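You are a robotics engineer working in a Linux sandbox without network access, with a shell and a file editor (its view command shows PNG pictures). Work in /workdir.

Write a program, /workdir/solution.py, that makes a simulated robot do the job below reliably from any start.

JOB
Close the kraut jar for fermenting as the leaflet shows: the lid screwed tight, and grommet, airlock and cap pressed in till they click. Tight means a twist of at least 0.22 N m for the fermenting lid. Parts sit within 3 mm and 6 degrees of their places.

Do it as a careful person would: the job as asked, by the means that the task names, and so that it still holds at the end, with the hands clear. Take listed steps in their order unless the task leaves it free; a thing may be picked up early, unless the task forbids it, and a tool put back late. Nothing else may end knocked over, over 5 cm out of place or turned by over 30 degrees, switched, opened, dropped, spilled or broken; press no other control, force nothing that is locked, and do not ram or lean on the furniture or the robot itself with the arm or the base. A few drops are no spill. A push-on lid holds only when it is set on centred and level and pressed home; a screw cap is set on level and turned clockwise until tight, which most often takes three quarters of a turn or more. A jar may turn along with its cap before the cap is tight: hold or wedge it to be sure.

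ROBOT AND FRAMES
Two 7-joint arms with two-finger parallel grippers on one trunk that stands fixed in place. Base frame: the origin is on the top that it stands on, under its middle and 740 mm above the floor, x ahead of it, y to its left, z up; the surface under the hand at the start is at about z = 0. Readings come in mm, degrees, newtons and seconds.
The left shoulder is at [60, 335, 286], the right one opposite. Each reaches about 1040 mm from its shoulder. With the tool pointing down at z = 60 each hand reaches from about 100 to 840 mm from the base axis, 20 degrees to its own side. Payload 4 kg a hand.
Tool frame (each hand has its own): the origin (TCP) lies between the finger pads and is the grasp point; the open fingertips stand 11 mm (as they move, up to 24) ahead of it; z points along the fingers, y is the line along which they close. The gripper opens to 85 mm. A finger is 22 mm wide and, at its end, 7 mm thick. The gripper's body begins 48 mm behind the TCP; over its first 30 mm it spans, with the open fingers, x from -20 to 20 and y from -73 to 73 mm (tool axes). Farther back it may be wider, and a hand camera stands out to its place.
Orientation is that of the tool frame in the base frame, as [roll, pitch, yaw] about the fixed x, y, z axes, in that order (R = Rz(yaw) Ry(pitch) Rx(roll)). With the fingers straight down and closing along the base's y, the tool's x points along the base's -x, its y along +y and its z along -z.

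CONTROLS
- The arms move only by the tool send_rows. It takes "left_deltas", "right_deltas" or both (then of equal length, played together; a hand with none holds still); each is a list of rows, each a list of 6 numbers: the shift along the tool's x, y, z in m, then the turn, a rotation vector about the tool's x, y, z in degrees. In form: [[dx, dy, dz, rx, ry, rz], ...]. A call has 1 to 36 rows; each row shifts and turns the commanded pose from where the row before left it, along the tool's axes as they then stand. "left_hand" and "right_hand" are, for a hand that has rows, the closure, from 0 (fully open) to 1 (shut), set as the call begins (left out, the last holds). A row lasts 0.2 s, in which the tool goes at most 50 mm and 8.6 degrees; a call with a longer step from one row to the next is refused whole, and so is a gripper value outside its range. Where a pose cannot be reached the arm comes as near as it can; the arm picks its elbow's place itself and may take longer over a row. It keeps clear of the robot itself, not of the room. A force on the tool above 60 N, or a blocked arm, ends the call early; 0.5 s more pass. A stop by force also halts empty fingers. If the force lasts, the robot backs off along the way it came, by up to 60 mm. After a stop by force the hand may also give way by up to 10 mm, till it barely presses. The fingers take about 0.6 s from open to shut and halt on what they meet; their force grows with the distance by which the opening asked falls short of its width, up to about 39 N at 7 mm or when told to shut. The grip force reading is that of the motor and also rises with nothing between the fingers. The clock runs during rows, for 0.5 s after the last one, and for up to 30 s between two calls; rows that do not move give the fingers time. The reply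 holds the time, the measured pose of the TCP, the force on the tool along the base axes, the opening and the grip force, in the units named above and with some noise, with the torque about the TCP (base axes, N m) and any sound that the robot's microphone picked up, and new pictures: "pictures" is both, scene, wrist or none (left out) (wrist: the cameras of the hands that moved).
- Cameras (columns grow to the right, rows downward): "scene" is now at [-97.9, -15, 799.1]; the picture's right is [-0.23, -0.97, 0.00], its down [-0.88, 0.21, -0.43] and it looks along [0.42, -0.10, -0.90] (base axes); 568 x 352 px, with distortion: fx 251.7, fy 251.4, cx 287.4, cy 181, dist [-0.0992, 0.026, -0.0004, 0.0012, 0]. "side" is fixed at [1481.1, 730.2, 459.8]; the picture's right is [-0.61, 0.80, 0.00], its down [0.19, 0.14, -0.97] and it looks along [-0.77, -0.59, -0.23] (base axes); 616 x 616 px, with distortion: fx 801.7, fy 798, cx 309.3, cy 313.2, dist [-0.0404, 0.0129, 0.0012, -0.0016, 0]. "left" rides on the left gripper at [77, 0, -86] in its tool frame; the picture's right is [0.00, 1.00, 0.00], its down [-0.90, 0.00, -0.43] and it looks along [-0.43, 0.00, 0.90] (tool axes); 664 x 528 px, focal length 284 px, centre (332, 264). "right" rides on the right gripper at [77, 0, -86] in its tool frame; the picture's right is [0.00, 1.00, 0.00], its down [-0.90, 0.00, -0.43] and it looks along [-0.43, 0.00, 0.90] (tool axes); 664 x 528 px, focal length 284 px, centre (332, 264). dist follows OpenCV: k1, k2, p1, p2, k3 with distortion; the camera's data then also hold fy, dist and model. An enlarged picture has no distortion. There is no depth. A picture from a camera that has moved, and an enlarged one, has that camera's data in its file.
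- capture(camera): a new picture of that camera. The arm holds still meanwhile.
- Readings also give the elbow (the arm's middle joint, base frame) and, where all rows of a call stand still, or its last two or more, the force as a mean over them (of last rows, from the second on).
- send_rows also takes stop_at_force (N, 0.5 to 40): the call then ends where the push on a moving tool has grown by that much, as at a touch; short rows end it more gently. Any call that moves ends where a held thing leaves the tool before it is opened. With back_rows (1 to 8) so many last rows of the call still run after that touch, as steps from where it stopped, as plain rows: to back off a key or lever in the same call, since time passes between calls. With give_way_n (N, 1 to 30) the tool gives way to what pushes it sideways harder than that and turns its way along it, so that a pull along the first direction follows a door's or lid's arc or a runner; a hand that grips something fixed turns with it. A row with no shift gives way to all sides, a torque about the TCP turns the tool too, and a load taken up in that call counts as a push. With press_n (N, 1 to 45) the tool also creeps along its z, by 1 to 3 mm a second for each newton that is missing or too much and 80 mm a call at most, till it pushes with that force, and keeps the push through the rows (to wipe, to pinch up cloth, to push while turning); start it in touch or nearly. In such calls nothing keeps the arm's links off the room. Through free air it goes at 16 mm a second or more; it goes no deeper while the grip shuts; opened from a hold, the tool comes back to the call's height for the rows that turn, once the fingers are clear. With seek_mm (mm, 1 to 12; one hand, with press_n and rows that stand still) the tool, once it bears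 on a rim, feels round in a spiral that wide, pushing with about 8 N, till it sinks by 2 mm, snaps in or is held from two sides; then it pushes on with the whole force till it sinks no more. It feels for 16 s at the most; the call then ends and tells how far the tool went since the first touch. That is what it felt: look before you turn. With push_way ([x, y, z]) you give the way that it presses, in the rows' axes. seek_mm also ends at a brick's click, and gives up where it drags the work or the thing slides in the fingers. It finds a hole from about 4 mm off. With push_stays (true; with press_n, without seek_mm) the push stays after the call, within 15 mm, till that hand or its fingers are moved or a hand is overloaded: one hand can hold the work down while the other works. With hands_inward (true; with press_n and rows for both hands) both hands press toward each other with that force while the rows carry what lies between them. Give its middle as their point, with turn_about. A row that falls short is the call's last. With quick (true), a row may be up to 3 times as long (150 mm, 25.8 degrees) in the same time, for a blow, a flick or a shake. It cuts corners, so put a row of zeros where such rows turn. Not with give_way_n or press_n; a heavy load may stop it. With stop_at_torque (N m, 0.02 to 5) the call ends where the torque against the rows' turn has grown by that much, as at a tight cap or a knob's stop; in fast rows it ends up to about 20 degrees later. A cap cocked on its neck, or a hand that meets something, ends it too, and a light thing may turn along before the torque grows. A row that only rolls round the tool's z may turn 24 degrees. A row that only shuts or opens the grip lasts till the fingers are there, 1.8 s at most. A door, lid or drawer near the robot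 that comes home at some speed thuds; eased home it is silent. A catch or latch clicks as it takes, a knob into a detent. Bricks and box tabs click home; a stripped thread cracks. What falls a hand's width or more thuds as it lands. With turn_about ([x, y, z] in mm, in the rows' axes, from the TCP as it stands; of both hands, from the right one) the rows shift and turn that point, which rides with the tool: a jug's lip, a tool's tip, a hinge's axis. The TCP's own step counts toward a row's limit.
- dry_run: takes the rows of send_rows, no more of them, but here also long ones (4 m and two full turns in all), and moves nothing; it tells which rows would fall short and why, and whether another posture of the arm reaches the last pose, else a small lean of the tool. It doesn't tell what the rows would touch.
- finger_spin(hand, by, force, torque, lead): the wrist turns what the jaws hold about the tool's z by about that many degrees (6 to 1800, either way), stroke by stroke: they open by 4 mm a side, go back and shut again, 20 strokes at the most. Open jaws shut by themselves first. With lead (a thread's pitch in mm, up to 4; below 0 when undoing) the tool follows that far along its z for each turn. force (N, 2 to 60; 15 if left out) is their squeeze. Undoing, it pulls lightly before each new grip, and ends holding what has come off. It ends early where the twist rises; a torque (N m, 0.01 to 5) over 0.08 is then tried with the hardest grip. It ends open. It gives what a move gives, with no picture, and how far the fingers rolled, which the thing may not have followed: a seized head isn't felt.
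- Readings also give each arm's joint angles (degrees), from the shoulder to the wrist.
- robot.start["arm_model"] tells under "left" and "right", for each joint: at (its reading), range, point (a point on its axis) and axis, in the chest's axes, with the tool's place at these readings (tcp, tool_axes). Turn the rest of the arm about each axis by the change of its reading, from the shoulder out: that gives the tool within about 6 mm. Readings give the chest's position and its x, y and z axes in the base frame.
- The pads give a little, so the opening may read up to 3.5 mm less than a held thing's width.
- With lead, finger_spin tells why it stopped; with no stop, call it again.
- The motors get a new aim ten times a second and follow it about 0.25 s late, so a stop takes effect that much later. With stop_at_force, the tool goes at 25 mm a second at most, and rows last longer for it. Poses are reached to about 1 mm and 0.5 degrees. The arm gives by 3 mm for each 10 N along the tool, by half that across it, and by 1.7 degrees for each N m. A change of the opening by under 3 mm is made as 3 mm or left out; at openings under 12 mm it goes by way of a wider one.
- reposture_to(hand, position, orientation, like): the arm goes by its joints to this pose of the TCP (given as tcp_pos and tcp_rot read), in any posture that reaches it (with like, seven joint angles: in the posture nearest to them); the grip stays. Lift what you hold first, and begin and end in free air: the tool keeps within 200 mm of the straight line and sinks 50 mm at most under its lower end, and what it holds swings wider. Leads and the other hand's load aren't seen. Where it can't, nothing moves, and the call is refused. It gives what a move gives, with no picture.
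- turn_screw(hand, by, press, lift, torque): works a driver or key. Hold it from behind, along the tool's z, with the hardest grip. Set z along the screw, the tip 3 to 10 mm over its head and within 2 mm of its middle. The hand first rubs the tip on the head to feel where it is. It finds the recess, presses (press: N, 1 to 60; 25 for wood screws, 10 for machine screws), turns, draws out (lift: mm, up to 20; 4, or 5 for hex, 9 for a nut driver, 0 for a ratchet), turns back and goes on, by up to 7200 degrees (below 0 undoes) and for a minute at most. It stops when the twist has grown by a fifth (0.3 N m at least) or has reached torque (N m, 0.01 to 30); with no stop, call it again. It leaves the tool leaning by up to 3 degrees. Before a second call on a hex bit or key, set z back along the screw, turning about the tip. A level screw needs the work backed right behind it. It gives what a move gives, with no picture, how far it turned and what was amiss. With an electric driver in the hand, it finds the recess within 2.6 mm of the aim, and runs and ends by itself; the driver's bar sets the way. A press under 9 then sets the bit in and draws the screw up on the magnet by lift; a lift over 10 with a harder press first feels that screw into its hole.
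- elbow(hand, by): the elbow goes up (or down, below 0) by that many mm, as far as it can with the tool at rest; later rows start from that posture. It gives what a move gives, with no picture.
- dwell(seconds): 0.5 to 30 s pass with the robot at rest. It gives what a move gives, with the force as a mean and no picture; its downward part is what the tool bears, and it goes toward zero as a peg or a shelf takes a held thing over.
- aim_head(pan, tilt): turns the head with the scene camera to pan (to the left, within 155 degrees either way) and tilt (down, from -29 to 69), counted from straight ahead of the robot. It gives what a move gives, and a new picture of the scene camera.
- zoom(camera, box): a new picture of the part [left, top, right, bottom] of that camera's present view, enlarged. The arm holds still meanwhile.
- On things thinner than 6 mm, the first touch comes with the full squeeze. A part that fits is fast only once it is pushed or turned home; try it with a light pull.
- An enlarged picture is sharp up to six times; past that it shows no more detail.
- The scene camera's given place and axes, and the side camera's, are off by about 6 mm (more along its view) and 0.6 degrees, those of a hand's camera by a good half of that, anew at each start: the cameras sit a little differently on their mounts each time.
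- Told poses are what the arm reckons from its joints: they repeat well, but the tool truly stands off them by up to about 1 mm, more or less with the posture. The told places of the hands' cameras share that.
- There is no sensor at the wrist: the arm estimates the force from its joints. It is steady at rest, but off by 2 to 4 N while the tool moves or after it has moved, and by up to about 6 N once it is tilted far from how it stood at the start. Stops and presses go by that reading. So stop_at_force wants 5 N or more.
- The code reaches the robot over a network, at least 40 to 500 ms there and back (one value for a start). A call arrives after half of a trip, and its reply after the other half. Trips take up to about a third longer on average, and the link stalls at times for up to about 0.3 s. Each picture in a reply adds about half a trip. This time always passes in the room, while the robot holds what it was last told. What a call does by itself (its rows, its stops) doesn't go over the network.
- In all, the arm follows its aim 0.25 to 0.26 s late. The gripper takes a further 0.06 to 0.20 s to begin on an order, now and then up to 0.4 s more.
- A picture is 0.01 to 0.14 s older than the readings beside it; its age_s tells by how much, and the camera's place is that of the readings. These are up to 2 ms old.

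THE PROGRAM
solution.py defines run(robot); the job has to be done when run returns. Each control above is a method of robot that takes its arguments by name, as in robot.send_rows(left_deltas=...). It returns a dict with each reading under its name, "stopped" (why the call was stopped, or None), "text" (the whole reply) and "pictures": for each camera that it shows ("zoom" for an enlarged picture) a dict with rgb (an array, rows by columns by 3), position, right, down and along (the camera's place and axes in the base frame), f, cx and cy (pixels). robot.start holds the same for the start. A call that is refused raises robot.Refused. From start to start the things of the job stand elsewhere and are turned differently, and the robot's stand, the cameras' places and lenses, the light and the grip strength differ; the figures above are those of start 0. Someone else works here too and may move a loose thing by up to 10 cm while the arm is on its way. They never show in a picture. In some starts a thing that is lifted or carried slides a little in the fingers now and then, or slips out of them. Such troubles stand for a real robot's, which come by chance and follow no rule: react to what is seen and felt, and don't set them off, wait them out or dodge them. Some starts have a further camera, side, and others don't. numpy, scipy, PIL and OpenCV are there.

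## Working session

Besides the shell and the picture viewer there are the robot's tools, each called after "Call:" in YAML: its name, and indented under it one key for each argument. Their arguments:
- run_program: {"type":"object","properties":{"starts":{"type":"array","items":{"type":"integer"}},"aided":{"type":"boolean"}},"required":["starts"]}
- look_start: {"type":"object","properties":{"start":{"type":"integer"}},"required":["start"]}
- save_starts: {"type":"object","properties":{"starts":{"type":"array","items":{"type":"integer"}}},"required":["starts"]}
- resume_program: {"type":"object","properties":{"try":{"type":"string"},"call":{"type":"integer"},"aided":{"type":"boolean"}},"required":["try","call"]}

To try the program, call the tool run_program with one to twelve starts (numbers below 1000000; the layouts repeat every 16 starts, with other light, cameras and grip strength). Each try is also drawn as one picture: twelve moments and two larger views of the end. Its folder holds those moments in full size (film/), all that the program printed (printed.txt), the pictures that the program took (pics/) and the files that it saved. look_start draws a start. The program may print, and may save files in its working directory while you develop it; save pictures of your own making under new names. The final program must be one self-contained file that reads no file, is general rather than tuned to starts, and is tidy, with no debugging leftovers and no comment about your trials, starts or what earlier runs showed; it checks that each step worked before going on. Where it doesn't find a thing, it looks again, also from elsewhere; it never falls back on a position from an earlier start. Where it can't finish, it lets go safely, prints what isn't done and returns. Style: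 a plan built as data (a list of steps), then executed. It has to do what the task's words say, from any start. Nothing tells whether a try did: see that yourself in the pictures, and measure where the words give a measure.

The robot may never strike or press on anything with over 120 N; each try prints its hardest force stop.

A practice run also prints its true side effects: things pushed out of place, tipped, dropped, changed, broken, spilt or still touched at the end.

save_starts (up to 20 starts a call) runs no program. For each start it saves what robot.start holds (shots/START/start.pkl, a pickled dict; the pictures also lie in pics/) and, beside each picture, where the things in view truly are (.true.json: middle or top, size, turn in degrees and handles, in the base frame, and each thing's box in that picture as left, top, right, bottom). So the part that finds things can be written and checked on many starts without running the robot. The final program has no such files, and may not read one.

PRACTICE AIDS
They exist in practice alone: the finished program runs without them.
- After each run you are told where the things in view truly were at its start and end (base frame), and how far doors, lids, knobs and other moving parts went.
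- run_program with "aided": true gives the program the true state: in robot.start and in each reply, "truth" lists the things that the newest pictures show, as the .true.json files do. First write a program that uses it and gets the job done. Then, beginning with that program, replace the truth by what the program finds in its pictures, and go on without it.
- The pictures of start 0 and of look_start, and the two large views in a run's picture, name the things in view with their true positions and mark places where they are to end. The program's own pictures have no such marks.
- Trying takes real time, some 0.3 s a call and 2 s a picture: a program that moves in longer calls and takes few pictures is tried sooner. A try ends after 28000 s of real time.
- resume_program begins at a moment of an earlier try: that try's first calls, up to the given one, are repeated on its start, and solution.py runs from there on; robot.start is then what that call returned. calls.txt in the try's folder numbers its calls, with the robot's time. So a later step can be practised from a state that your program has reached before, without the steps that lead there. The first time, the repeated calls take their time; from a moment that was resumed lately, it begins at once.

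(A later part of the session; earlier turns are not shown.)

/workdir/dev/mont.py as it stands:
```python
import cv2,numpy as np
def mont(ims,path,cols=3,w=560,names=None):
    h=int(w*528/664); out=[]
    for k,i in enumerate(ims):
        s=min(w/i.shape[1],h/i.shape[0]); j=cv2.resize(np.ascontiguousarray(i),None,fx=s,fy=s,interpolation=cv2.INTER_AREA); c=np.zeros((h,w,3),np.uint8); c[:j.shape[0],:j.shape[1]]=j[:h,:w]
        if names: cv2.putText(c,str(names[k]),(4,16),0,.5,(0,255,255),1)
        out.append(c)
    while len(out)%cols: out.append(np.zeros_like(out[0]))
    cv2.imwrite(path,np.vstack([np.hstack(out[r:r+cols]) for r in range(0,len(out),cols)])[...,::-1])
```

```bash
cd /workdir; cat dev/p4_find.py dev/replay.py dev/calls.py dev/hdr.py; cat solution.py | tail -60
```

```text
# ----------------------------------------------------------------------------- finding things

@dataclass
class Sighting:
    view: View
    pose: Pose
    score: float


def share_in_view(view, shape, pose, screens=()):
    outline = shape.outline(pose.local(view.camera.p))[0]
    return len(visible_edges(view, shape, pose, screens)[0]) / max(len(outline), 1)


def match(view, thing, pose, screens=()):
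    """From 0 to 1: how well the picture shows the thing at that pose, by its edges and its colour."""
    if share_in_view(view, thing.shape, pose, screens) < 0.4:
        return 0.0
    support = edge_support(view, thing.shape, pose, screens)
    skin = pose.carry(thing.shape.skin)
    pixels = view.project(skin[in_sight(view, skin, [(thing.shape, pose), *screens])]).round().astype(int)
    share = view.coloured(thing.colour)[pixels[:, 1], pixels[:, 0]].sum() / max(len(pixels), 1)
    return support * float(np.interp(share, (0.05, 0.4), (0.85 if thing.dark_hole else 0.0, 1.0)))


def on_table(places):
    distances = np.hypot(places[..., 0], places[..., 1])
    return (distances > 62) & (distances < 1150) & (places[..., 0] > -150)


def blobs(view, mask, z, least, most):
    """The patches of a mask that would cover between least and most mm^2 at the height z: (place, patch)."""
    count, labels, stats, centres = cv2.connectedComponentsWithStats(mask.astype(np.uint8))
    places = view.on_level(centres, z)
    depths = view.camera.local(places)[:, 2]
    areas = stats[:, 4] * (depths / view.f) ** 2 * depths / np.linalg.norm(places - view.camera.p, axis=1)
    good = (areas > least) & (areas < most) & (stats[:, 4] > 5) & on_table(places) & view.shows(places)
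    return [(places[i], labels == i) for i in sorted(np.flatnonzero(good[1:]) + 1, key=lambda i: -areas[i])]


def likely_places(view, thing, ignore):
    """Where patches of the thing's colour, or dark spots like its hole, lie in a picture."""
    shape = thing.shape
    plan = np.pi * shape.radius ** 2
    mask = cv2.morphologyEx((view.coloured(thing.colour) & ~ignore).astype(np.uint8), cv2.MORPH_OPEN, np.ones((2, 2)))
    found = blobs(view, mask, shape.height / 2, 0.12 * plan, 2 * plan + 4 * shape.radius * shape.height)[:6]
    if thing.dark_hole:
        value = view.hsv[..., 2]
        size = int(28 * view.scale(view.on_level(view.size / 2, 0))) | 1
        dark = value < 0.72 * cv2.morphologyEx(value, cv2.MORPH_CLOSE, np.ones((size + 4, size + 4)))
        for place, _ in blobs(view, dark & ~ignore, shape.height, 30, 260):
            around = np.median(view.sample(view.project(place + ring(14, 0)[0])[None], view.hsv)[0], 0)
            if 10 < around[0] < 36 and around[2] > 0.55:
                found.append((place, None))
    return found


def first_guesses(view, thing, place, patch, tilt):
    """The resting poses at a place that are worth fitting."""
    shape = thing.shape
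    if isinstance(shape, Prism):
        return [shape.resting(place, 0, yaw) for yaw in (0, 22, 45, 68)]
    if tilt % 180 == 0:
        return [shape.resting(place, tilt)]
    if patch is None:
        return []
    rated = []
    for yaw in range(0, 360, 18):
        pose = shape.resting(place, tilt, yaw)
        cover = cv2.moments(view.cover(shape, pose).astype(np.uint8))
        if cover["m00"]:
            pose = pose.shifted(place - view.on_level(vec(cover["m10"], cover["m01"]) / cover["m00"], place[2]))
            cover = view.cover(shape, pose)
            rated.append((np.count_nonzero(cover & patch) / np.count_nonzero(cover | patch), yaw, pose))
    rated.sort(key=lambda entry: -entry[0])
    opposite = [entry for entry in rated if abs(wrap(entry[1] - rated[0][1])) > 120]
    return [pose for overlap, _, pose in rated[:1] + opposite[:1] if overlap > 0.35]


def settle(views, shape, pose, reach, screens=()):
    """Fit a resting thing: it may shift over its support and turn about the upright."""
    turns = isinstance(shape, Prism) or abs(pose.z[2]) < 0.99
    pose = slide_to_edges(views, shape, pose, LEVEL, reach, screens)
    return fit_pose(views, shape, pose, (3, 3, 0, 0, 0, 10 if turns else 0), (3, 2, 1.2, 0.7, 0.4), screens)


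def sightings(view, thing, tilts, ignore, near=None, within=np.inf):
    """All places in one picture where the thing seems to rest, the best first."""
    found = []
    for place, patch in likely_places(view, thing, ignore):
        if near is not None and np.hypot(*(place - near)[:2]) > within:
            continue
        for tilt in tilts:
            for guess in first_guesses(view, thing, place, patch, tilt):
                if share_in_view(view, thing.shape, guess) > 0.6:
                    pose = settle([view], thing.shape, guess, 5 if patch is None else 6 + thing.shape.radius / 4)
                    found.append(Sighting(view, pose, match(view, thing, pose)))
    return sorted((s for s in found if s.score > 0.5), key=lambda s: -s.score)


def agreed(found, shape):
    """Of sightings from several pictures, those of the one place that has the most support: one per picture."""
    middles = np.array([s.pose.carry(shape.middle) for s in found]).reshape(-1, 3)
    groups = []
    for middle in middles:
        close = [s for s, other in zip(found, middles) if np.linalg.norm(other - middle) < 22]
        groups.append(list({id(s.view): s for s in sorted(close, key=lambda s: s.score)}.values()))
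    return max(groups, key=lambda group: sum((s.score - 0.45) ** 2 for s in group), default=[])


def best_fit(thing, group):
    """The resting pose that suits all pictures of a group of sightings best, and how well."""
    views, guesses = [s.view for s in group], []
    for s in sorted(group, key=lambda s: -s.score):
        if all(angle_between(s.pose.z, guess.z) > 25 for guess in guesses):
            guesses.append(s.pose)
    fits = [settle(views, thing.shape, guess, 6) for guess in guesses]
    return max(((np.mean([match(view, thing, pose) for view in views]), pose) for pose in fits), key=lambda fit: fit[0])


def fit_raised(views, shape, pose, screens, play=3.0, reach=5.0):
    """Fit a part on the jar, where it may also stand high or lean."""
    pose = slide_to_edges(views, shape, pose, LEVEL, reach, screens)
    return fit_pose(views, shape, pose, (2, 2, play, 1.5 * play, 1.5 * play, 0), (play,) + FINE, screens)


def fit_in_hand(view, part, held):
    """A held part's pose in the tool frame, and how well it matches. Between the pads it may have slid or tipped,
    and rubber is squashed."""
    tool, shape, soft = view.tool, part.shape, part.grip.squeeze_to > 0

    def squashed(extra=0.0):
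        return tool @ Pose(R=np.diag([1, min(1, view.gap / part.grip.width - 0.02) + extra if soft else 1, 1]))

    def moved(start, x):
        return start.nudged(x[:6], start.local(vec(0, 0, 12)))

    fits = []
    for tip, reach in ((0, 0), (0, 16), (12, 16), (-12, 16), (25, 16), (-25, 16), (40, 16), (-40, 16)):
        start = moved(held, vec(0, 0, 0, 0, tip, 0))
        if reach:
            shift = slide_to_edges([view], shape, squashed() @ start, tool.R.T[::2], reach).p - (squashed() @ start).p
            start = start.shifted(shift @ tool.R)
        (pose,), x = fit_edges([(view, shape)], lambda x: [squashed(x[6]) @ moved(start, x)], (2, 0.5, 2, 2, 5, 2, 0.02), FINE)
        fits.append((match(view, part, pose) - 0.002 * (abs(tip) + reach), moved(start, x)))
        if fits[-1][0] > 0.78:
            break
    return max(fits, key=lambda fit: fit[0])


def jar_place(views):
    """The middle of the largest patch of kraut, or None."""
    places = []
    for view in views:
        mask = cv2.morphologyEx(view.coloured(JAR.colour).astype(np.uint8), cv2.MORPH_OPEN, np.ones((3, 3)))
        patches = blobs(view, mask, 65, 2500, 22000)
        if patches:
            places.append(min(patches, key=lambda found: np.median(view.hsv[found[1], 0]))[0])
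    return np.median(places, 0) * [1, 1, 0] if places else None


def fit_jar(views, place):
    """The jar's pose from several pictures at once, as its glass shows too many edges for one."""
    shape = JAR.shape
    guesses = [slide_to_edges(views, shape, shape.resting(place, 0, yaw), LEVEL, 16) for yaw in range(0, 90, 10)]
    pose = max(guesses, key=lambda guess: sum(edge_votes(v, shape, guess, np.zeros((1, 3)), 1.2, ()) for v in views))
    return fit_pose(views, shape, pose, (2, 2, 0, 0, 0, 5), (1.5, 1.2, 0.8, 0.6, 0.4, 0.4))


def find_leaflet(views, jar):
    """The leaflet's pose, or None: a white board that faces the jar, with bare table round its foot."""
    board = LEAFLET.shape
    inner = vec(board.radius, board.depth, board.height) * [(x, h, h) for x in np.linspace(-0.92, 0.92, 7)
                                                           for h in (0.06, 0.3, 0.6, 0.9)]
    outer = np.array([(x, -18, 0) for x in np.linspace(-200, 200, 7)] + [(x, y, 0) for x in (-230, 230) for y in (0, 25)])
    whites = [cv2.blur(view.coloured(WHITE).astype(np.float32), (7, 7)) for view in views]

    def best(grid):
        along = np.c_[np.cos(np.radians(grid[:, 2])), np.sin(np.radians(grid[:, 2])), 0 * grid[:, 2]]
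        axes = np.stack([along, np.cross(UP, along), np.tile(UP, (len(grid), 1))], 1)
        means = []
        for probes in (inner, outer):
            points = probes @ axes + (grid * [1, 1, 0])[:, None]
            total, weight = 0.0, 0.0
            for view, white in zip(views, whites):
                pixels = view.project(points)
                seen = ((pixels > 0) & (pixels < view.size * [1, 1 if view.tool is None else 0.6])).all(-1)
                total, weight = total + view.sample(pixels, white) * seen, weight + seen
            means.append(((total + 0.15) / (weight + 0.3)).mean(1))
        scores = means[0] - means[1]
        return grid[scores.argmax()], scores.max()

    coarse = np.mgrid[-100:1000:20, -700:700:20, -50:51:10].reshape(3, -1).T.astype(float)
    away = coarse[:, :2] - jar[:2]
    coarse[:, 2] += np.degrees(np.arctan2(away[:, 1], away[:, 0])) - 90
    coarse = coarse[np.abs(np.linalg.norm(away, axis=1) - 370) < 230]
    rough = max((best(part) for part in np.array_split(coarse, 8)), key=lambda found: found[1])[0]
    (x, y, yaw), score = best(rough + np.mgrid[-30:31:5, -30:31:5, -10:11:2].reshape(3, -1).T)
    if score < 0.4:
        return None
    return fit_pose(views, board, Pose((x, y, 0), turn(UP * yaw)), (15, 15, 0, 0, 0, 3), (14, 10, 7, 5))


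def calibrate(mount, groups):
    """Set a hand camera's mount so that its sightings of each standing thing meet in one place."""
    marks = []
    for index, (shape, group) in enumerate(groups):
        for s in group:
            if s.view.mount is mount and share_in_view(s.view, shape, s.pose) > 0.9:
                middle = fit_pose([s.view], shape, s.pose, (3, 3, 5, 0, 0, 0), (1.5, 1, 0.6, 0.4)).carry(shape.middle)
                seen = s.view.camera.local(middle)
                marks.append((index, s.view, s.pose.carry(shape.middle), seen[:2] / seen[2]))
    starts = {index: middle for index, _, middle, _ in marks}

    def misses(x):
        mount.error = x[:6]
        moves = x[6:].reshape(-1, 2)
        seen = [(view.camera.local(starts[index] + vec(*moves[index], 0)), ray) for index, view, _, ray in marks]
        return np.r_[np.ravel([at[:2] - ray * at[2] for at, ray in seen]), x[:3] / 20, x[3:6] / 2, x[6:] / 100]

    mount.error = least_squares(misses, np.zeros(6 + 2 * len(groups)), loss="soft_l1", f_scale=0.3).x[:6]
    return len(marks)
"""replay.py RUN [last_call] : rerun the run's own solution.py on its recorded replies; saves measurement records to /tmp/meas_RUN.pkl-like overlays"""
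import sys,pickle,glob,cv2,numpy as np
run_dir=glob.glob('/workdir/runs/%s*'%sys.argv[1])[0]
src=open(run_dir+'/solution.py').read()
exec(src); exec(open('/workdir/dev/draw.py').read()); exec(open('/workdir/dev/mont.py').read())
LOG=pickle.load(open(run_dir+'/rec.pkl','rb')); LAST=int(sys.argv[2]) if len(sys.argv)>2 else len(LOG); FIRST=int(sys.argv[3]) if len(sys.argv)>3 else 0
FILES=[f for f in sorted(glob.glob(run_dir+'/pics/*.png'),key=lambda f:int(f.split('/')[-1].split('_')[0])) if '/000_' not in f]
def unpack(r,first=False):
    return dict(r,pictures={k:dict(p,rgb=cv2.imread(run_dir+'/pics/000_%s.png'%k if first else FILES.pop(0))[...,::-1].copy()) for k,p in r['pictures'].items()})
class End(BaseException): pass
class Fake:
    replay=True
    class Refused(Exception): pass
    def __init__(s): s.start=unpack(LOG[0][2],True); s.i=0
    def __getattr__(s,name):
        def f(**k):
            s.i+=1
            if s.i>=min(LAST+1,len(LOG)): raise End
            n,_,r=LOG[s.i]
            if n!=name: print('DIVERGED',s.i,n,name); raise End
            if isinstance(r,str): raise s.Refused(r)
            return unpack(r)
        return f
F=Fake(); SHOTS={}; _match=match
def match(view,thing,pose,screens=()):
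    r=_match(view,thing,pose,screens)
    if view.f>400 and F.i>=FIRST: SHOTS[id(view)]=(F.i,view,thing,pose,screens,r)
    return r
try: run(F)
except End: pass
S=list(SHOTS.values())
for k in range(0,len(S),12):
    mont([overlay(v,[(t.shape,p)],sc) for i,v,t,p,sc,r in S[k:k+12]],'/tmp/r%d.png'%(k//12),4,480,['#%d %s %.2f sup %.2f'%(i,t.name,r,edge_support(v,t.shape,p,sc)) for i,v,t,p,sc,r in S[k:k+12]])
print(len(S),'overlays')
import sys,pickle,glob,numpy as np
from scipy.spatial.transform import Rotation as Ro
np.set_printoptions(precision=2,suppress=True,linewidth=200)
L=pickle.load(open(glob.glob('/workdir/runs/%s*'%sys.argv[1])[0]+'/rec.pkl','rb'))
for i in range(int(sys.argv[2]),int(sys.argv[3])+1):
    n,k,r=L[i]
    if isinstance(r,str) or n in('zoom','capture'): print(i,n,r if isinstance(r,str) else ''); continue
    h=k.get('hand') or ('left' if 'left_deltas' in k or k.get('camera')=='left' else 'right')
    R=Ro.from_euler('xyz',r[h+'_tcp_rot'],degrees=True).as_matrix(); rows=k.get(h+'_deltas')
    print(i,n[:5],h[0],r['t'],r[h+'_tcp_pos'],'x',R[:,0],'z',R[:,2],'F',r[h+'_wrist_force'],'T',r[h+'_ft_torque'],'gap',r[h+'_finger_gap'],rows and len(rows),{a:b for a,b in k.items() if a in('press_n','stop_at_force',h+'_hand')},r.get('heard') or '',str(r.get('stopped') or '')[:60])
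exec('\n'.join(open(f'/workdir/dev/{f}.py').read() for f in 'p0_head p1_geom p2_shapes p2b_parts p3_view p4_find p5_arm p6_room draw mont util'.split()))
SHAPES={t.name:t.shape for t in ON_TABLE+(JAR,)}
import numpy as np
def run(robot):
    Z=[0]*6; last=dict(robot.start)
    def go(name,rows,**k):
        r=robot.send_rows(right_deltas=rows,**k); last.update(r); print(name,r['right_tcp_pos'],r.get('right_mean force') or r['right_wrist_force'],r['right_finger_gap'],r.get('heard') or '',str(r['stopped'] or '')[:30]); return r
    if last['right_finger_gap']<50:
        go('open',[Z],right_hand=.3); go('up',[[0,0,-.025,0,0,0]]*2)
    go('shut',[Z],right_hand=1)
    go('down',[[0,0,.002,0,0,0]]*30,stop_at_force=6)
    for f in (15,25,35,45,8): go('press %d'%f,[Z]*5,press_n=f)
    go('up',[[0,0,-.025,0,0,0]]*2); go('open',[Z],right_hand=.3)
    d=(last['right_tcp_pos'][2]-234)/1000
    go('down',[[0,0,d/4,0,0,0]]*4)
    go('shut',[Z],right_hand=1)
    for i in range(6): go('pull',[[0,0,-.0015,0,0,0],Z,Z,Z])
```

```bash
cd /workdir; for s in 0 1 2; do echo == $s; grep -n -A200 "the lid is in place" runs/016_start$s/printed.txt | cut -c1-200 | grep -v "measure\|in hand"; done
```

```text
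== 0
61:the lid is in place
62-  #188 t448 plan grommet left cost 11 lean 0 open 46 [ 74.  38. -32.  95.  24.  54. -84.]
64-  #197 t468 grip grommet 24.4 4.4 [  30.3 -151.    36. ] [ 0.1  0.  36. ]
68-  #214 t495 inspect grommet 0.90 [389.1 -60.  150.2] tilt 0.3 from jar [ 0.4 -0.3]
69-     #218 send_rows [389.5, -60.4, 195.0] F [-0.5, -0.1, 1.6] gap 0.0   stopped in row 8 (left hand): the force on the tool changed by as much as was asked; the c
70-     #219 send_rows press 25 [389.3, -60.0, 193.8] F [-5.1, 5.3, 24.8] gap 0.0 snap  
71-     #220 send_rows press 8 [389.3, -60.1, 193.9] F [-1.6, 1.2, 7.9] gap 0.0   
72-  #226 t515 inspect grommet 0.88 [389.1 -59.8 149.1] tilt 0.2 from jar [ 0.3 -0.1]
73-the grommet is in place
74-  #226 t515 plan cup left cost 2 lean 0 open 56 [29. 36.  0. 94. -0. 50. 22.]
76-  #233 t529 grip cup 38.4 39.0 [488.3  97.1  30.4] [-47.4  -0.2  11.4]
80-     #245 send_rows [390.0, -48.7, 199.5] F [1.2, -3.1, 3.6] gap 38.4   stopped in row 16 (left hand): the force on the tool changed by as much as was asked; the 
81-     #247 send_rows press 12 [389.9, -48.8, 199.3] F [1.4, -2.4, 12.1] gap 38.4   
82-     #248 send_rows press 22 [389.8, -48.8, 199.0] F [1.5, 0.1, 22.7] gap 38.4   
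83-     #249 send_rows press 32 [389.9, -49.1, 197.6] F [1.5, 0.4, 32.2] gap 38.4 snap  
84-     #250 send_rows press 8 [390.0, -49.3, 197.7] F [1.7, -3.7, 7.4] gap 38.4   
85-  #261 t581 inspect cup 0.96 [389.1 -60.1 149.4] tilt 0.1 from jar [ 0.4 -0.4]
86-the cup is in place
87-  #261 t581 plan bell left cost 25 lean 15 open 40 [ 71.  24.   0. 116.  24.  37.  90.]
89-  #269 t596 grip bell 21.6 38.7 [282.  -23.3  46.9] [ 8.9  0.  46.2]
93-  #286 t620 inspect bell 0.90 [388.6 -59.7 184.6] tilt 0.5 from jar [-0.1 -0. ]
94-the bell is in place
95-  #286 t620 plan cap right cost 3 lean 0 open 64 [ 72.  28.   0. 112.   0.  40.   3.]
97-  #295 t638 grip cap 45.6 38.5 [180.2  49.4  23.8] [ 0.2  0.  23.8]
101-     #305 send_rows [388.6, -59.7, 242.2] F [2.6, -0.8, -1.6] gap 45.6   stopped in row 9 (right hand): the force on the tool changed by as much as was asked; the 
102-     #307 send_rows press 12 [388.8, -59.7, 235.2] F [-1.1, -4.2, 12.3] gap 45.6   
103-     #308 send_rows press 22 [389.0, -59.5, 234.2] F [-1.2, -5.1, 20.6] gap 45.6 snap, pop  
104-     #309 send_rows press 8 [389.2, -59.2, 234.2] F [0.1, -2.3, 8.5] gap 45.6   
105-  #316 t668 inspect cap 0.80 [388.7 -59.3 210.3] tilt 1.1 from jar [-0.1 -0.1]
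106-the cap is in place
107-the jar is closed
108-calls 318 robot t 674.0 cpu 56
== 1
59:the lid is in place
60-  #185 t475 plan grommet left cost 10 lean 0 open 46 [ 69.  23.   0. 118.  -0.  39. 141.]
62-  #192 t490 grip grommet 25.3 6.1 [192.   -6.   35.9] [-0.4  0.  35.9]
66-     #202 send_rows [389.0, -59.4, 193.3] F [-0.2, 1.3, -0.2] gap 28.3   stopped in row 10 (left hand): the force on the tool changed by as much as was asked; the 
67-     #204 send_rows press 12 [387.8, -58.9, 186.0] F [-3.7, 3.7, 10.6] gap 28.3 snap  
68-     #205 send_rows press 8 [387.8, -58.9, 186.0] F [-2.8, 2.6, 7.5] gap 28.3   
69-  #212 t526 inspect grommet 0.91 [390.1 -59.9 149.8] tilt 0.4 from jar [-0.2  0.4]
70-the grommet is in place
71-  #212 t526 plan cup right cost 42 lean 22 open 46 [ 68.  37.   0.  97.   9.  66. -72.]
73-  #219 t544 grip cup 38.0 44.4 [244.2 -36.1  36.7] [46.9 -0.1 18.8]
77-     #230 send_rows [370.2, -53.7, 197.7] F [0.5, 0.2, 0.3] gap 38.0   stopped in row 16 (right hand): the force on the tool changed by as much as was asked; the
78-     #232 send_rows press 12 [370.0, -53.7, 197.2] F [-0.7, 1.0, 11.6] gap 38.0   
79-     #233 send_rows press 22 [370.3, -53.4, 195.8] F [-5.3, 1.8, 22.2] gap 38.0 snap  
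80-     #234 send_rows press 8 [370.4, -53.5, 195.9] F [-4.1, 1.5, 8.0] gap 38.0   
81-  #243 t586 inspect cup 0.94 [388.3 -58.4 150.4] tilt 0.1 from jar [0.  0.1]
82-the cup is in place
83-  #243 t586 plan bell right cost 27 lean 15 open 40 [ 10.  24.  -0. 117. -24.  39. -82.]
85-  #250 t601 grip bell 22.0 44.7 [ 422.  -160.2   47.4] [ 9.7 -0.  46.5]
89-  #267 t627 inspect bell 0.84 [388.6 -59.8 185.3] tilt 0.2 from jar [ 0.3 -1.3]
90-the bell is in place
91-  #267 t627 plan cap right cost 2 lean 0 open 64 [ 83.  32.   0. 103.  -0.  45.  22.]
93-  #274 t641 grip cap 46.0 44.8 [110.6 119.9  24.2] [-0.1  0.  24.2]
97-     #284 send_rows [388.3, -59.2, 242.8] F [-1.3, 1.3, -1.8] gap 46.0   stopped in row 8 (right hand): the force on the tool changed by as much as was asked; the 
98-     #286 send_rows press 12 [388.4, -58.9, 235.5] F [-2.1, -1.6, 12.1] gap 46.0   
99-     #287 send_rows press 22 [388.3, -58.8, 235.3] F [-4.1, -3.6, 20.6] gap 46.0   
100-     #288 send_rows press 32 [388.7, -58.3, 234.3] F [-6.8, -4.4, 31.9] gap 45.6 snap, pop  
101-     #289 send_rows press 8 [388.8, -58.3, 234.3] F [-1.4, 0.8, 6.9] gap 45.6   
102-  #296 t675 inspect cap 0.89 [388.4 -58.6 210.4] tilt 0.7 from jar [ 0.1 -0. ]
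103-the cap is in place
104-the jar is closed
105-calls 298 robot t 680.6 cpu 50
== 2
53:the lid is in place
54-  #172 t463 plan grommet right cost 3 lean 0 open 46 [23. 49.  0. 66. -0. 65. 22.]
56-  #179 t478 grip grommet 24.4 4.9 [613.4 -90.7  35.6] [ 0.2  0.  35.6]
60-     #188 send_rows [405.4, -107.6, 192.6] F [-0.5, 0.1, 2.1] gap 27.6   stopped in row 8 (right hand): the force on the tool changed by as much as was asked; the 
61-     #190 send_rows press 12 [404.9, -107.2, 186.6] F [-3.1, 1.0, 4.6] gap 27.6   
62-     #191 send_rows press 22 [404.5, -107.3, 185.4] F [-7.3, -0.9, 22.1] gap 27.6 snap  
63-     #192 send_rows press 8 [404.6, -107.3, 185.4] F [-4.4, 1.5, 8.5] gap 27.6   
64-  #200 t508 inspect grommet 0.91 [ 403.6 -106.6  149.7] tilt 0.8 from jar [-0.1 -0.2]
65-the grommet is in place
66-  #200 t508 plan cup right cost 12 lean 0 open 56 [-3. 50.  0. 65. -0. 65. 35.]
68-  #203 t514 plan cup right cost 10 lean 0 open 56 [-3. 51. -0. 63. -0. 66. 35.]
70-  #209 t524 grip cup 38.4 42.3 [ 671.1 -362.    30.2] [-47.1  -0.1  11.4]
74-     #221 send_rows [394.8, -103.0, 198.5] F [-2.6, -0.5, 2.8] gap 38.4   stopped in row 16 (right hand): the force on the tool changed by as much as was asked; the
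75-     #223 send_rows press 12 [394.5, -103.5, 197.9] F [-4.2, -0.1, 13.1] gap 38.4   
76-     #224 send_rows press 22 [394.7, -103.5, 197.0] F [-2.2, 0.6, 22.3] gap 38.4 snap  
77-     #225 send_rows press 8 [394.8, -103.6, 197.1] F [-0.4, -0.8, 8.3] gap 38.4   
78-  #237 t583 inspect cup 0.97 [ 403.7 -106.7  149.9] tilt 0.2 from jar [-0.  -0.2]
79-the cup is in place
80-  #237 t583 plan bell right cost 29 lean 15 open 40 [ 60.  32.  -0. 100.  18.  53.  63.]
82-  #244 t596 grip bell 22.0 42.7 [360.4 -10.2  46.6] [ 9.5  0.  45.7]
86-  #261 t621 inspect bell 0.81 [ 404.8 -104.4  185.1] tilt 0.5 from jar [1.1 2. ]
87-the bell is in place
88-  #261 t621 plan cap right cost 1 lean 0 open 64 [35. 44. -0. 79. -0. 57. -5.]
90-  #268 t635 grip cap 45.6 43.2 [515.3 -10.   24.3] [-0.2  0.  24.3]
94-     #278 send_rows [404.9, -107.4, 235.6] F [-2.2, -1.6, 1.5] gap 45.6   stopped in row 11 (right hand): the force on the tool changed by as much as was asked; the
95-     #280 send_rows press 12 [404.9, -107.4, 235.2] F [-3.6, -2.0, 11.5] gap 45.6   
96-     #281 send_rows press 22 [404.6, -107.5, 233.9] F [-6.0, -3.0, 21.1] gap 45.6 snap  
97-     #282 send_rows press 8 [404.7, -107.5, 233.9] F [-4.3, -0.9, 8.1] gap 45.6   
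98-  #289 t665 inspect cap 0.94 [ 404.3 -106.5  210.7] tilt 0.1 from jar [ 0.6 -0. ]
99-the cap is in place
100-the jar is closed
101-calls 291 robot t 670.9 cpu 50
```

```bash
cd /workdir; cat runs/017_start0/printed.txt runs/018_start0/printed.txt runs/019_start1/printed.txt | cut -c1-220; ls runs/019_start1 runs/016_start1; cat runs/016_start1/*.txt | grep -i -n "grommet" | tail -8
```

```text
down [387.9, -59.3, 233.6] [1.0, 0.3, -1.5] 55.6  
shut [387.8, -59.4, 234.0] [1.16, 0.31, -1.37] 45.6  
pull [388.1, -59.4, 235.2] [1.39, -0.24, -1.5] 45.6  
pull [387.8, -59.7, 237.2] [1.28, -0.17, -2.33] 45.6  
pull [387.9, -59.7, 238.0] [0.88, -0.18, -2.45] 45.6  
pull [387.7, -59.6, 239.9] [1.12, 0.21, -3.05] 45.6  
pull [387.7, -59.6, 241.6] [0.89, 0.76, -3.19] 45.6  
pull [387.5, -59.7, 243.2] [-0.02, 0.64, -2.9] 45.6  
pull [387.7, -59.8, 244.7] [0.09, 1.53, -3.01] 45.6  
pull [387.5, -59.7, 245.6] [1.1, 1.3, -3.33] 45.6  
pull [387.5, -59.9, 247.4] [1.23, 1.0, -4.01] 45.6  
pull [387.5, -59.8, 249.2] [1.87, -0.18, -4.14] 45.6  
pull [387.5, -60.0, 251.0] [1.69, -0.36, -3.65] 45.6  
pull [387.4, -60.0, 251.6] [1.25, 0.08, -3.91] 45.6  
pull [387.4, -59.8, 253.5] [1.63, -0.47, -3.08] 45.6  
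pull [387.6, -59.8, 255.2] [2.71, -0.27, -3.13] 45.6  
shut [387.9, -59.2, 290.4] [3.13, -1.13, -2.16] 0.0  
down [387.7, -59.1, 247.7] [0.9, 0.2, 0.3] 0.0  stopped in row 24 (right hand)
press 15 [387.9, -59.0, 247.3] [-1.64, -2.0, 13.46] 0.0  
press 25 [387.9, -59.0, 247.2] [-3.78, -3.89, 23.88] 0.0  
press 35 [388.2, -59.2, 246.9] [-5.77, -5.55, 33.62] 0.0  
press 45 [388.1, -59.2, 246.8] [-7.8, -7.25, 43.54] 0.0  
press 8 [388.2, -59.3, 247.2] [-1.61, -1.91, 14.48] 0.0  
up [387.8, -59.7, 293.2] [0.0, 1.0, -2.0] 0.0  
open [387.9, -59.7, 292.8] [0.18, 0.76, -1.82] 60.0  
down [387.5, -59.3, 233.7] [0.9, -0.3, 0.1] 60.0  
shut [387.6, -59.4, 234.2] [0.51, -0.59, 0.39] 45.6  
pull [387.6, -59.5, 235.2] [1.0, -0.74, 0.57] 45.6  
pull [387.7, -59.3, 237.1] [1.9, 0.26, -0.97] 45.6  
pull [387.7, -59.4, 238.9] [1.91, 0.13, -1.18] 45.6  
pull [387.3, -59.3, 239.6] [2.29, 0.08, -1.39] 45.6  
pull [387.7, -59.4, 241.2] [1.71, -0.12, -1.71] 45.6  
pull [387.4, -59.6, 242.8] [1.95, -0.58, -2.17] 45.6  
open [388.4, -59.2, 243.3] [-1.23, 1.31, -1.62] 59.7  
up [388.6, -59.2, 293.7] [-1.3, -0.6, -2.0] 59.7  
shut [388.5, -58.7, 293.3] [-0.64, -0.86, -2.47] 0.0  
down [389.3, -58.7, 247.9] [-1.9, -0.3, 1.2] 0.0  stopped in row 25 (right hand)
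press 15 [389.3, -58.6, 247.4] [-3.04, -2.29, 13.28] 0.0  
press 25 [389.3, -58.6, 246.3] [-4.83, -4.08, 22.79] 0.0 snap, pop 
press 35 [389.2, -58.5, 246.2] [-5.77, -6.52, 33.29] 0.0 snap 
press 45 [389.2, -58.5, 246.1] [-7.8, -8.25, 43.33] 0.0  
press 8 [389.2, -58.5, 246.5] [-2.03, -3.06, 14.72] 0.0  
up [389.0, -58.8, 292.8] [-1.2, 0.9, -1.5] 0.0  
open [389.1, -58.7, 292.3] [-1.15, 0.78, -1.51] 60.0  
down [388.8, -58.8, 233.2] [-0.1, 0.6, 1.2] 60.0  
shut [388.6, -58.6, 233.6] [-0.95, 0.23, 0.42] 45.6  
pull [388.5, -58.6, 233.6] [-0.79, 0.27, -2.41] 45.2  
pull [388.5, -58.7, 233.7] [-0.46, 0.67, -8.21] 45.2  
pull [388.3, -58.8, 233.8] [-0.08, -0.78, -12.14] 45.2  
pull [388.6, -59.3, 236.1] [2.2, -0.16, -12.62] 45.2  
pull [388.7, -59.1, 237.2] [1.74, 0.31, -12.88] 45.2  
pull [388.6, -59.3, 238.7] [0.11, 0.96, -11.63] 45.2  
runs/016_start1:
calls.txt
film
film.png
pics
printed.txt
rec.pkl
solution.py

runs/019_start1:
calls.txt
film
film.png
printed.txt
solution.py
357:  #185 t475 plan grommet left cost 10 lean 0 open 46 [ 69.  23.   0. 118.  -0.  39. 141.]
358:  #189 t484 measure left grommet 0.95 [192.1  -6.3   0. ] tilt 0.0 change [-0.8  3.8  0. ]
359:  #192 t490 grip grommet 25.3 6.1 [192.   -6.   35.9] [-0.4  0.  35.9]
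360:  #196 t501 in hand grommet 0.87 slid [ 2.5 -2.3  1.1] tipped [ 2.   1.7 -0.3] gap 25.3
362:  #200 t505 in hand grommet 0.90 slid [-1.   0.8  0.1] tipped [-1.7 -1.1  0.1] gap 25.3
366:  #212 t526 inspect grommet 0.91 [390.1 -59.9 149.8] tilt 0.4 from jar [-0.2  0.4]
367:the grommet is in place
372:  #226 t556 measure right grommet 0.98 [389.  -60.2 149.5] tilt 0.4 change [ 0.9 -2.  -0.3]
```

```bash
cd /workdir; tail -32 runs/019_start1/calls.txt | cut -c1-150 | head -8; python dev/calls.py 016_start1 283 290 | cut -c1-260;  python dev/calls.py 016_start0 304 310 | cut -c1-260
cat > solution.py <<'EOF'
import numpy as np
from scipy.spatial.transform import Rotation as Ro
np.set_printoptions(precision=2,suppress=True,linewidth=200)
def run(robot):
    Z=[0]*6; last=dict(robot.start)
    def go(name,rows,**k):
        r=robot.send_rows(right_deltas=rows,**k); last.update(r); print(name,r['right_tcp_pos'],r['right_wrist_force'],r['right_ft_torque'],r['right_finger_gap'],r.get('heard') or '',str(r['stopped'] or '')[:30]); return r
    if last['right_finger_gap']<50:
        go('open',[Z],right_hand=.3); go('up',[[0,0,-.025,0,0,0]]*2)
    go('shut',[Z],right_hand=1)
    go('down',[[0,0,.002,0,0,0]]*30,stop_at_force=6)
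    R=Ro.from_euler('xyz',last['right_tcp_rot'],degrees=True).as_matrix()
    inward=np.array([60,-335,0])-np.array(last['right_tcp_pos'])*[1,1,0]; inward/=np.linalg.norm(inward)
    way=(np.array([0,0,-1.])+0.12*inward)@R; way/=np.linalg.norm(way)
    for f in (10,14,17,20,23,26,29,32,38,45,8): go('press %d'%f,[Z]*5,press_n=f,push_way=way.tolist())
    go('up',[[0,0,-.025,0,0,0]]*2); go('open',[Z],right_hand=.3)
    d=(last['right_tcp_pos'][2]-234)/1000
    go('down',[[0,0,d/4,0,0,0]]*4)
    go('shut',[Z],right_hand=1)
    for i in range(4): go('pull',[[0,0,-.0015,0,0,0],Z,Z,Z])
EOF
```

```text
272 635.2 s send_rows
273 639.4 s send_rows
274 641.2 s send_rows
275 642.5 s send_rows
276 645.7 s reposture_to
277 647.3 s reposture_to
278 647.5 s zoom
279 649.0 s send_rows
283 send_ r 652.6 [389.4, -59.0, 252.7] x [0.71 0.71 0.  ] z [-0.  0. -1.] F [-0.2, 1.7, 1.9] T [-0.26, -0.03, 0.01] gap 46.0 3 {'stop_at_force': 8}  
284 send_ r 655.0 [388.3, -59.2, 242.8] x [0.71 0.71 0.  ] z [-0.  0. -1.] F [-1.3, 1.3, -1.8] T [-0.16, -0.15, 0.0] gap 46.0 11 {'stop_at_force': 6}  stopped in row 8 (right hand): the force on the tool changed
285 send_ r 656.0 [388.4, -59.1, 243.1] x [0.71 0.71 0.  ] z [-0.  0. -1.] F [-1.2, 1.4, -1.7] T [-0.17, -0.14, 0.0] gap 46.0 1 {'right_hand': 1.0}  
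286 send_ r 657.7 [388.4, -58.9, 235.5] x [0.71 0.71 0.01] z [ 0.    0.01 -1.  ] F [-2.1, -1.6, 12.1] T [0.0, 0.06, 0.12] gap 46.0 5 {'press_n': 12}  
287 send_ r 659.4 [388.3, -58.8, 235.3] x [0.71 0.71 0.01] z [ 0.01  0.   -1.  ] F [-4.1, -3.6, 20.6] T [-0.06, 0.12, 0.19] gap 46.0 5 {'press_n': 22}  
288 send_ r 661.1 [388.7, -58.3, 234.3] x [0.71 0.71 0.01] z [ 0.01  0.01 -1.  ] F [-6.8, -4.4, 31.9] T [-0.26, 0.09, 0.13] gap 45.6 5 {'press_n': 32} snap, pop 
289 send_ r 662.9 [388.8, -58.3, 234.3] x [0.71 0.71 0.01] z [ 0.  0. -1.] F [-1.4, 0.8, 6.9] T [-0.22, -0.01, 0.07] gap 45.6 5 {'press_n': 8}  
290 send_ r 664.6 [388.7, -58.3, 234.2] x [0.71 0.71 0.  ] z [ 0. -0. -1.] F [0.6, 1.5, -1.6] T [-0.13, 0.05, 0.12] gap 56.8 1 {'right_hand': 0.3411764705882353}  
304 send_ r 648.7 [388.2, -59.2, 253.5] x [ 0.71  0.71 -0.  ] z [-0.  0. -1.] F [1.8, -0.2, -1.4] T [0.07, 0.29, -0.02] gap 45.6 3 {'stop_at_force': 8}  
305 send_ r 651.1 [388.6, -59.7, 242.2] x [ 0.71  0.71 -0.01] z [-0.   -0.01 -1.  ] F [2.6, -0.8, -1.6] T [0.06, 0.46, -0.08] gap 45.6 11 {'stop_at_force': 6}  stopped in row 9 (right hand): the force on the tool changed
306 send_ r 652.0 [388.6, -59.7, 242.6] x [ 0.71  0.71 -0.01] z [-0.   -0.01 -1.  ] F [2.5, -0.9, -1.7] T [0.06, 0.47, -0.09] gap 45.6 1 {'right_hand': 1.0}  
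307 send_ r 653.6 [388.8, -59.7, 235.2] x [ 0.71  0.71 -0.01] z [-0.   -0.01 -1.  ] F [-1.1, -4.2, 12.3] T [0.06, 0.41, -0.09] gap 45.6 5 {'press_n': 12}  
308 send_ r 655.3 [389.0, -59.5, 234.2] x [ 0.71  0.71 -0.01] z [-0.   -0.01 -1.  ] F [-1.2, -5.1, 20.6] T [-0.09, 0.5, -0.02] gap 45.6 5 {'press_n': 22} snap, pop 
309 send_ r 656.9 [389.2, -59.2, 234.2] x [ 0.71  0.71 -0.01] z [-0.   -0.01 -1.  ] F [0.1, -2.3, 8.5] T [-0.11, 0.42, -0.06] gap 45.6 5 {'press_n': 8}  
310 send_ r 658.5 [389.1, -59.0, 234.2] x [ 0.71  0.71 -0.01] z [-0.   -0.01 -1.  ] F [2.0, 0.5, -1.0] T [-0.06, 0.35, -0.08] gap 55.6 1 {'right_hand': 0.3411764705882353}  
```

Call:
resume_program:
  try: "016_start1"
  call: 284

```text
start 1: the program ran to its end; ended at 696 s after 23 calls; force stops 0; side effects: kraut cap is still touched; picture: runs/020_start1/film.png
truly, at the start (base frame, mm): stemmed press plate middle [340.0, 56.0, 20.0], turned -13.0 degrees; stoneware weight middle [661.0, -137.0, 13.0], turned -99.0 degrees; lip seal middle [500.0, -100.0, 6.0], turned -97.0 degrees; airlock bell middle [422.0, -159.0, 16.0], turned -86.0 degrees; fermenting lid middle [543.0, 99.0, 19.0], turned -13.0 degrees; rubber grommet middle [190.0, -6.0, 10.0], turned -88.0 degrees; airlock cup middle [256.0, -43.0, 19.0], turned -64.0 degrees; airlock cap middle [110.0, 119.0, 7.0], turned -154.0 degrees; square kraut jar middle [388.0, -60.0, 68.0], turned 180.0 degrees; airlock block middle [228.0, -110.0, 12.0], turned 180.0 degrees; fermenting jar leaflet middle [646.0, -382.0, 133.0], turned -179.0 degrees
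truly, at the end (base frame, mm): stemmed press plate middle [389.0, -59.0, 107.0], turned -26.0 degrees; stoneware weight middle [389.0, -58.0, 104.0], turned -66.0 degrees; airlock bell middle [388.0, -61.0, 203.0], turned -37.0 degrees; fermenting lid middle [388.0, -60.0, 143.0], turned 146.0 degrees; rubber grommet middle [388.0, -60.0, 162.0], turned 62.0 degrees; airlock cup middle [388.0, -60.0, 187.0], turned 136.0 degrees; airlock cap middle [388.0, -60.0, 219.0], turned 149.0 degrees; square kraut jar middle [388.0, -60.0, 70.0], turned -179.0 degrees; airlock block middle [228.0, -110.0, 12.0], turned 180.0 degrees; fermenting jar leaflet middle [646.0, -382.0, 133.0], turned -179.0 degrees
open [388.4, -59.2, 243.3] [-1.3, 1.4, -1.7] [-0.19, -0.15, 0.0] 59.7  
up [388.6, -59.2, 293.7] [-1.3, -0.6, -2.0] [0.0, -0.19, -0.12] 59.7  
shut [388.5, -58.7, 293.3] [-0.7, -0.8, -2.5] [0.08, -0.09, -0.12] 0.0  
down [389.3, -58.7, 247.9] [-1.9, -0.3, 1.2] [0.03, -0.28, 0.14] 0.0  stopped in row 25 (right hand)
press 10 [389.0, -58.9, 247.6] [0.3, 0.4, 9.9] [-0.08, -0.04, 0.08] 0.0  
press 14 [389.1, -58.8, 247.5] [-0.1, 0.1, 13.5] [-0.09, -0.02, 0.08] 0.0  
press 17 [389.3, -58.8, 247.3] [-0.8, -0.4, 17.3] [-0.12, 0.03, 0.07] 0.0  
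press 20 [389.3, -58.8, 247.3] [-1.4, -1.1, 20.9] [-0.15, 0.1, 0.1] 0.0  
press 23 [389.1, -58.7, 247.1] [-0.8, -1.6, 24.3] [-0.17, 0.07, 0.1] 0.0  
press 26 [388.8, -58.9, 246.2] [-1.7, -2.8, 26.3] [-0.1, 0.05, 0.15] 0.0 snap 
press 29 [388.8, -58.9, 246.2] [-2.4, -3.2, 29.7] [-0.13, 0.08, 0.14] 0.0  
press 32 [388.9, -59.0, 246.2] [-2.8, -2.4, 31.5] [-0.1, 0.09, 0.13] 0.0  
press 38 [388.9, -59.0, 246.1] [-4.4, -3.4, 38.9] [-0.18, 0.17, 0.13] 0.0  
press 45 [388.9, -58.9, 246.1] [-4.3, -4.6, 46.1] [-0.25, 0.22, 0.15] 0.0  
press 8 [388.9, -58.8, 246.5] [-1.1, 1.6, 8.0] [-0.37, -0.18, 0.15] 0.0  
up [387.8, -59.2, 292.4] [-0.5, 0.3, -2.7] [-0.02, -0.07, -0.09] 0.0  
open [387.9, -59.2, 292.5] [-0.6, 0.2, -2.8] [-0.02, -0.09, -0.08] 60.0  
down [388.1, -59.4, 233.8] [-1.1, 0.2, 0.0] [0.01, -0.12, -0.01] 60.0  
shut [388.0, -59.5, 233.9] [-0.7, 0.2, -0.3] [0.04, -0.05, -0.06] 45.6  
pull [388.0, -59.5, 234.0] [-0.5, 0.5, -3.3] [0.03, -0.06, -0.08] 45.6  
pull [387.9, -59.5, 234.1] [-0.3, 0.9, -9.4] [0.02, -0.1, -0.05] 45.2  
pull [387.9, -59.6, 234.3] [-0.7, 0.6, -12.9] [-0.12, -0.14, 0.0] 45.2  
pull [388.0, -59.5, 236.3] [0.0, 0.8, -12.6] [-0.06, -0.02, 0.08] 45.2
```

Call:
resume_program:
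  try: "016_start0"
  call: 305

```text
start 0: the program ran to its end; ended at 690 s after 23 calls; force stops 0; side effects: kraut cap is still touched; picture: runs/021_start0/film.png
truly, at the start (base frame, mm): stemmed press plate middle [653.0, 164.0, 20.0], turned -170.0 degrees; stoneware weight middle [666.0, -51.0, 13.0], turned -132.0 degrees; lip seal middle [470.0, -209.0, 6.0], turned 5.0 degrees; airlock bell middle [284.0, -23.0, 16.0], turned -47.0 degrees; fermenting lid middle [547.0, -61.0, 19.0], turned 113.0 degrees; rubber grommet middle [29.0, -151.0, 10.0], turned -166.0 degrees; airlock cup middle [479.0, 106.0, 19.0], turned 65.0 degrees; airlock cap middle [180.0, 49.0, 7.0], turned -87.0 degrees; fermenting jar leaflet middle [576.0, -380.0, 133.0], turned 177.0 degrees; square kraut jar middle [388.0, -60.0, 68.0], turned 180.0 degrees; airlock block middle [228.0, -110.0, 12.0], turned 180.0 degrees
truly, at the end (base frame, mm): stemmed press plate middle [388.0, -58.0, 107.0], turned 175.0 degrees; stoneware weight middle [387.0, -57.0, 104.0], turned -117.0 degrees; lip seal middle [388.0, -60.0, 134.0], turned -23.0 degrees; airlock bell middle [387.0, -59.0, 204.0], turned -34.0 degrees; fermenting lid middle [388.0, -60.0, 143.0], turned -61.0 degrees; rubber grommet middle [388.0, -60.0, 162.0], turned 179.0 degrees; airlock cup middle [388.0, -60.0, 188.0], turned 82.0 degrees; airlock cap middle [388.0, -60.0, 219.0], turned -119.0 degrees; square kraut jar middle [388.0, -60.0, 70.0], turned -179.0 degrees; airlock block middle [228.0, -110.0, 12.0], turned 180.0 degrees; fermenting jar leaflet middle [576.0, -380.0, 133.0], turned 177.0 degrees
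open [388.8, -59.7, 242.6] [2.7, -0.8, -1.5] [0.08, 0.48, -0.08] 59.5  
up [388.3, -58.9, 293.3] [3.3, 0.9, -1.9] [-0.2, 0.43, -0.12] 59.5  
shut [388.4, -58.9, 292.8] [3.2, 0.9, -1.5] [-0.21, 0.41, -0.12] 0.0  
down [388.8, -59.0, 248.7] [2.3, -0.8, 1.1] [0.08, 0.43, -0.09] 0.0  stopped in row 25 (right hand)
press 10 [388.7, -59.1, 248.3] [2.0, -0.7, 10.2] [0.05, 0.44, -0.07] 0.0  
press 14 [389.1, -58.9, 248.2] [1.2, -1.5, 14.0] [0.03, 0.47, -0.08] 0.0  
press 17 [389.1, -58.9, 248.2] [0.7, -1.7, 16.0] [0.0, 0.47, -0.08] 0.0  
press 20 [388.4, -59.0, 247.1] [1.4, -2.3, 19.6] [-0.03, 0.46, -0.05] 0.0 snap 
press 23 [388.4, -59.0, 247.0] [0.9, -2.6, 23.0] [-0.05, 0.46, -0.05] 0.0  
press 26 [388.5, -59.0, 247.0] [0.2, -3.2, 26.8] [-0.08, 0.47, -0.04] 0.0  
press 29 [388.5, -59.0, 247.0] [-0.1, -3.4, 28.7] [-0.09, 0.51, -0.02] 0.0  
press 32 [388.5, -59.1, 247.0] [-0.9, -2.8, 33.9] [-0.1, 0.55, -0.04] 0.0  
press 38 [388.5, -59.0, 246.9] [-1.5, -3.4, 37.5] [-0.12, 0.6, -0.05] 0.0  
press 45 [388.4, -59.0, 246.9] [-1.8, -4.9, 46.5] [-0.21, 0.64, -0.02] 0.0  
press 8 [388.6, -59.0, 247.4] [2.7, 0.0, 6.6] [0.07, 0.43, -0.08] 0.0  
up [387.9, -59.4, 293.2] [0.7, 0.1, -2.3] [0.04, 0.22, 0.0] 0.0  
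open [388.1, -59.1, 292.6] [0.7, 0.5, -1.9] [-0.05, 0.22, 0.0] 60.0  
down [387.9, -59.6, 234.0] [0.9, -0.1, 0.1] [-0.03, 0.21, 0.02] 60.0  
shut [388.4, -59.9, 233.8] [2.4, -0.7, -0.7] [-0.03, 0.36, 0.05] 45.6  
pull [388.4, -59.9, 234.0] [2.3, -0.3, -3.7] [0.0, 0.38, 0.06] 45.6  
pull [388.3, -60.1, 234.1] [2.4, -0.2, -9.7] [0.0, 0.4, 0.02] 45.6  
pull [387.9, -59.7, 234.7] [1.6, -0.4, -13.0] [-0.04, 0.31, -0.01] 45.6  
pull [387.9, -59.7, 236.6] [2.2, -1.3, -14.1] [0.08, 0.38, -0.05] 45.6
```

```bash
cd /workdir
cat > solution.py <<'EOF'
import numpy as np
from scipy.spatial.transform import Rotation as Ro
np.set_printoptions(precision=2,suppress=True,linewidth=200)
def run(robot):
    Z=[0]*6; last=dict(robot.start)
    def go(name,rows,**k):
        r=robot.send_rows(right_deltas=rows,**k); last.update(r); print(name,r['right_tcp_pos'],r['right_wrist_force'],r['right_finger_gap'],r.get('heard') or '',str(r['stopped'] or '')[:30]); return r
    def presses(forces,lean=0.25):
        R=Ro.from_euler('xyz',last['right_tcp_rot'],degrees=True).as_matrix()
        inward=np.array([60,-335,0])-np.array(last['right_tcp_pos'])*[1,1,0]; inward/=np.linalg.norm(inward)
        way=(np.array([0,0,-1.])+lean*inward)@R; way/=np.linalg.norm(way)
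        for f in forces: go('press %d'%f,[Z]*5,press_n=f,push_way=way.tolist())
    def pull(n):
        go('up',[[0,0,-.025,0,0,0]]*2); go('open',[Z],right_hand=.3)
        d=(last['right_tcp_pos'][2]-234)/1000
        go('down',[[0,0,d/4,0,0,0]]*4)
        go('shut',[Z],right_hand=1)
        for i in range(n): go('pull',[[0,0,-.0015,0,0,0],Z,Z,Z])
    go('shut',[Z],right_hand=1)
    go('down',[[0,0,.002,0,0,0]]*30,stop_at_force=6)
    presses((12,20,28,36,45,8))
    pull(5)
    go('down',[[0,0,.002,0,0,0]]*6,stop_at_force=6)
    presses((12,18,24,30,36,8))
    go('open',[Z],right_hand=.3)
    pull(4)
EOF
```

```text
(no output)
```

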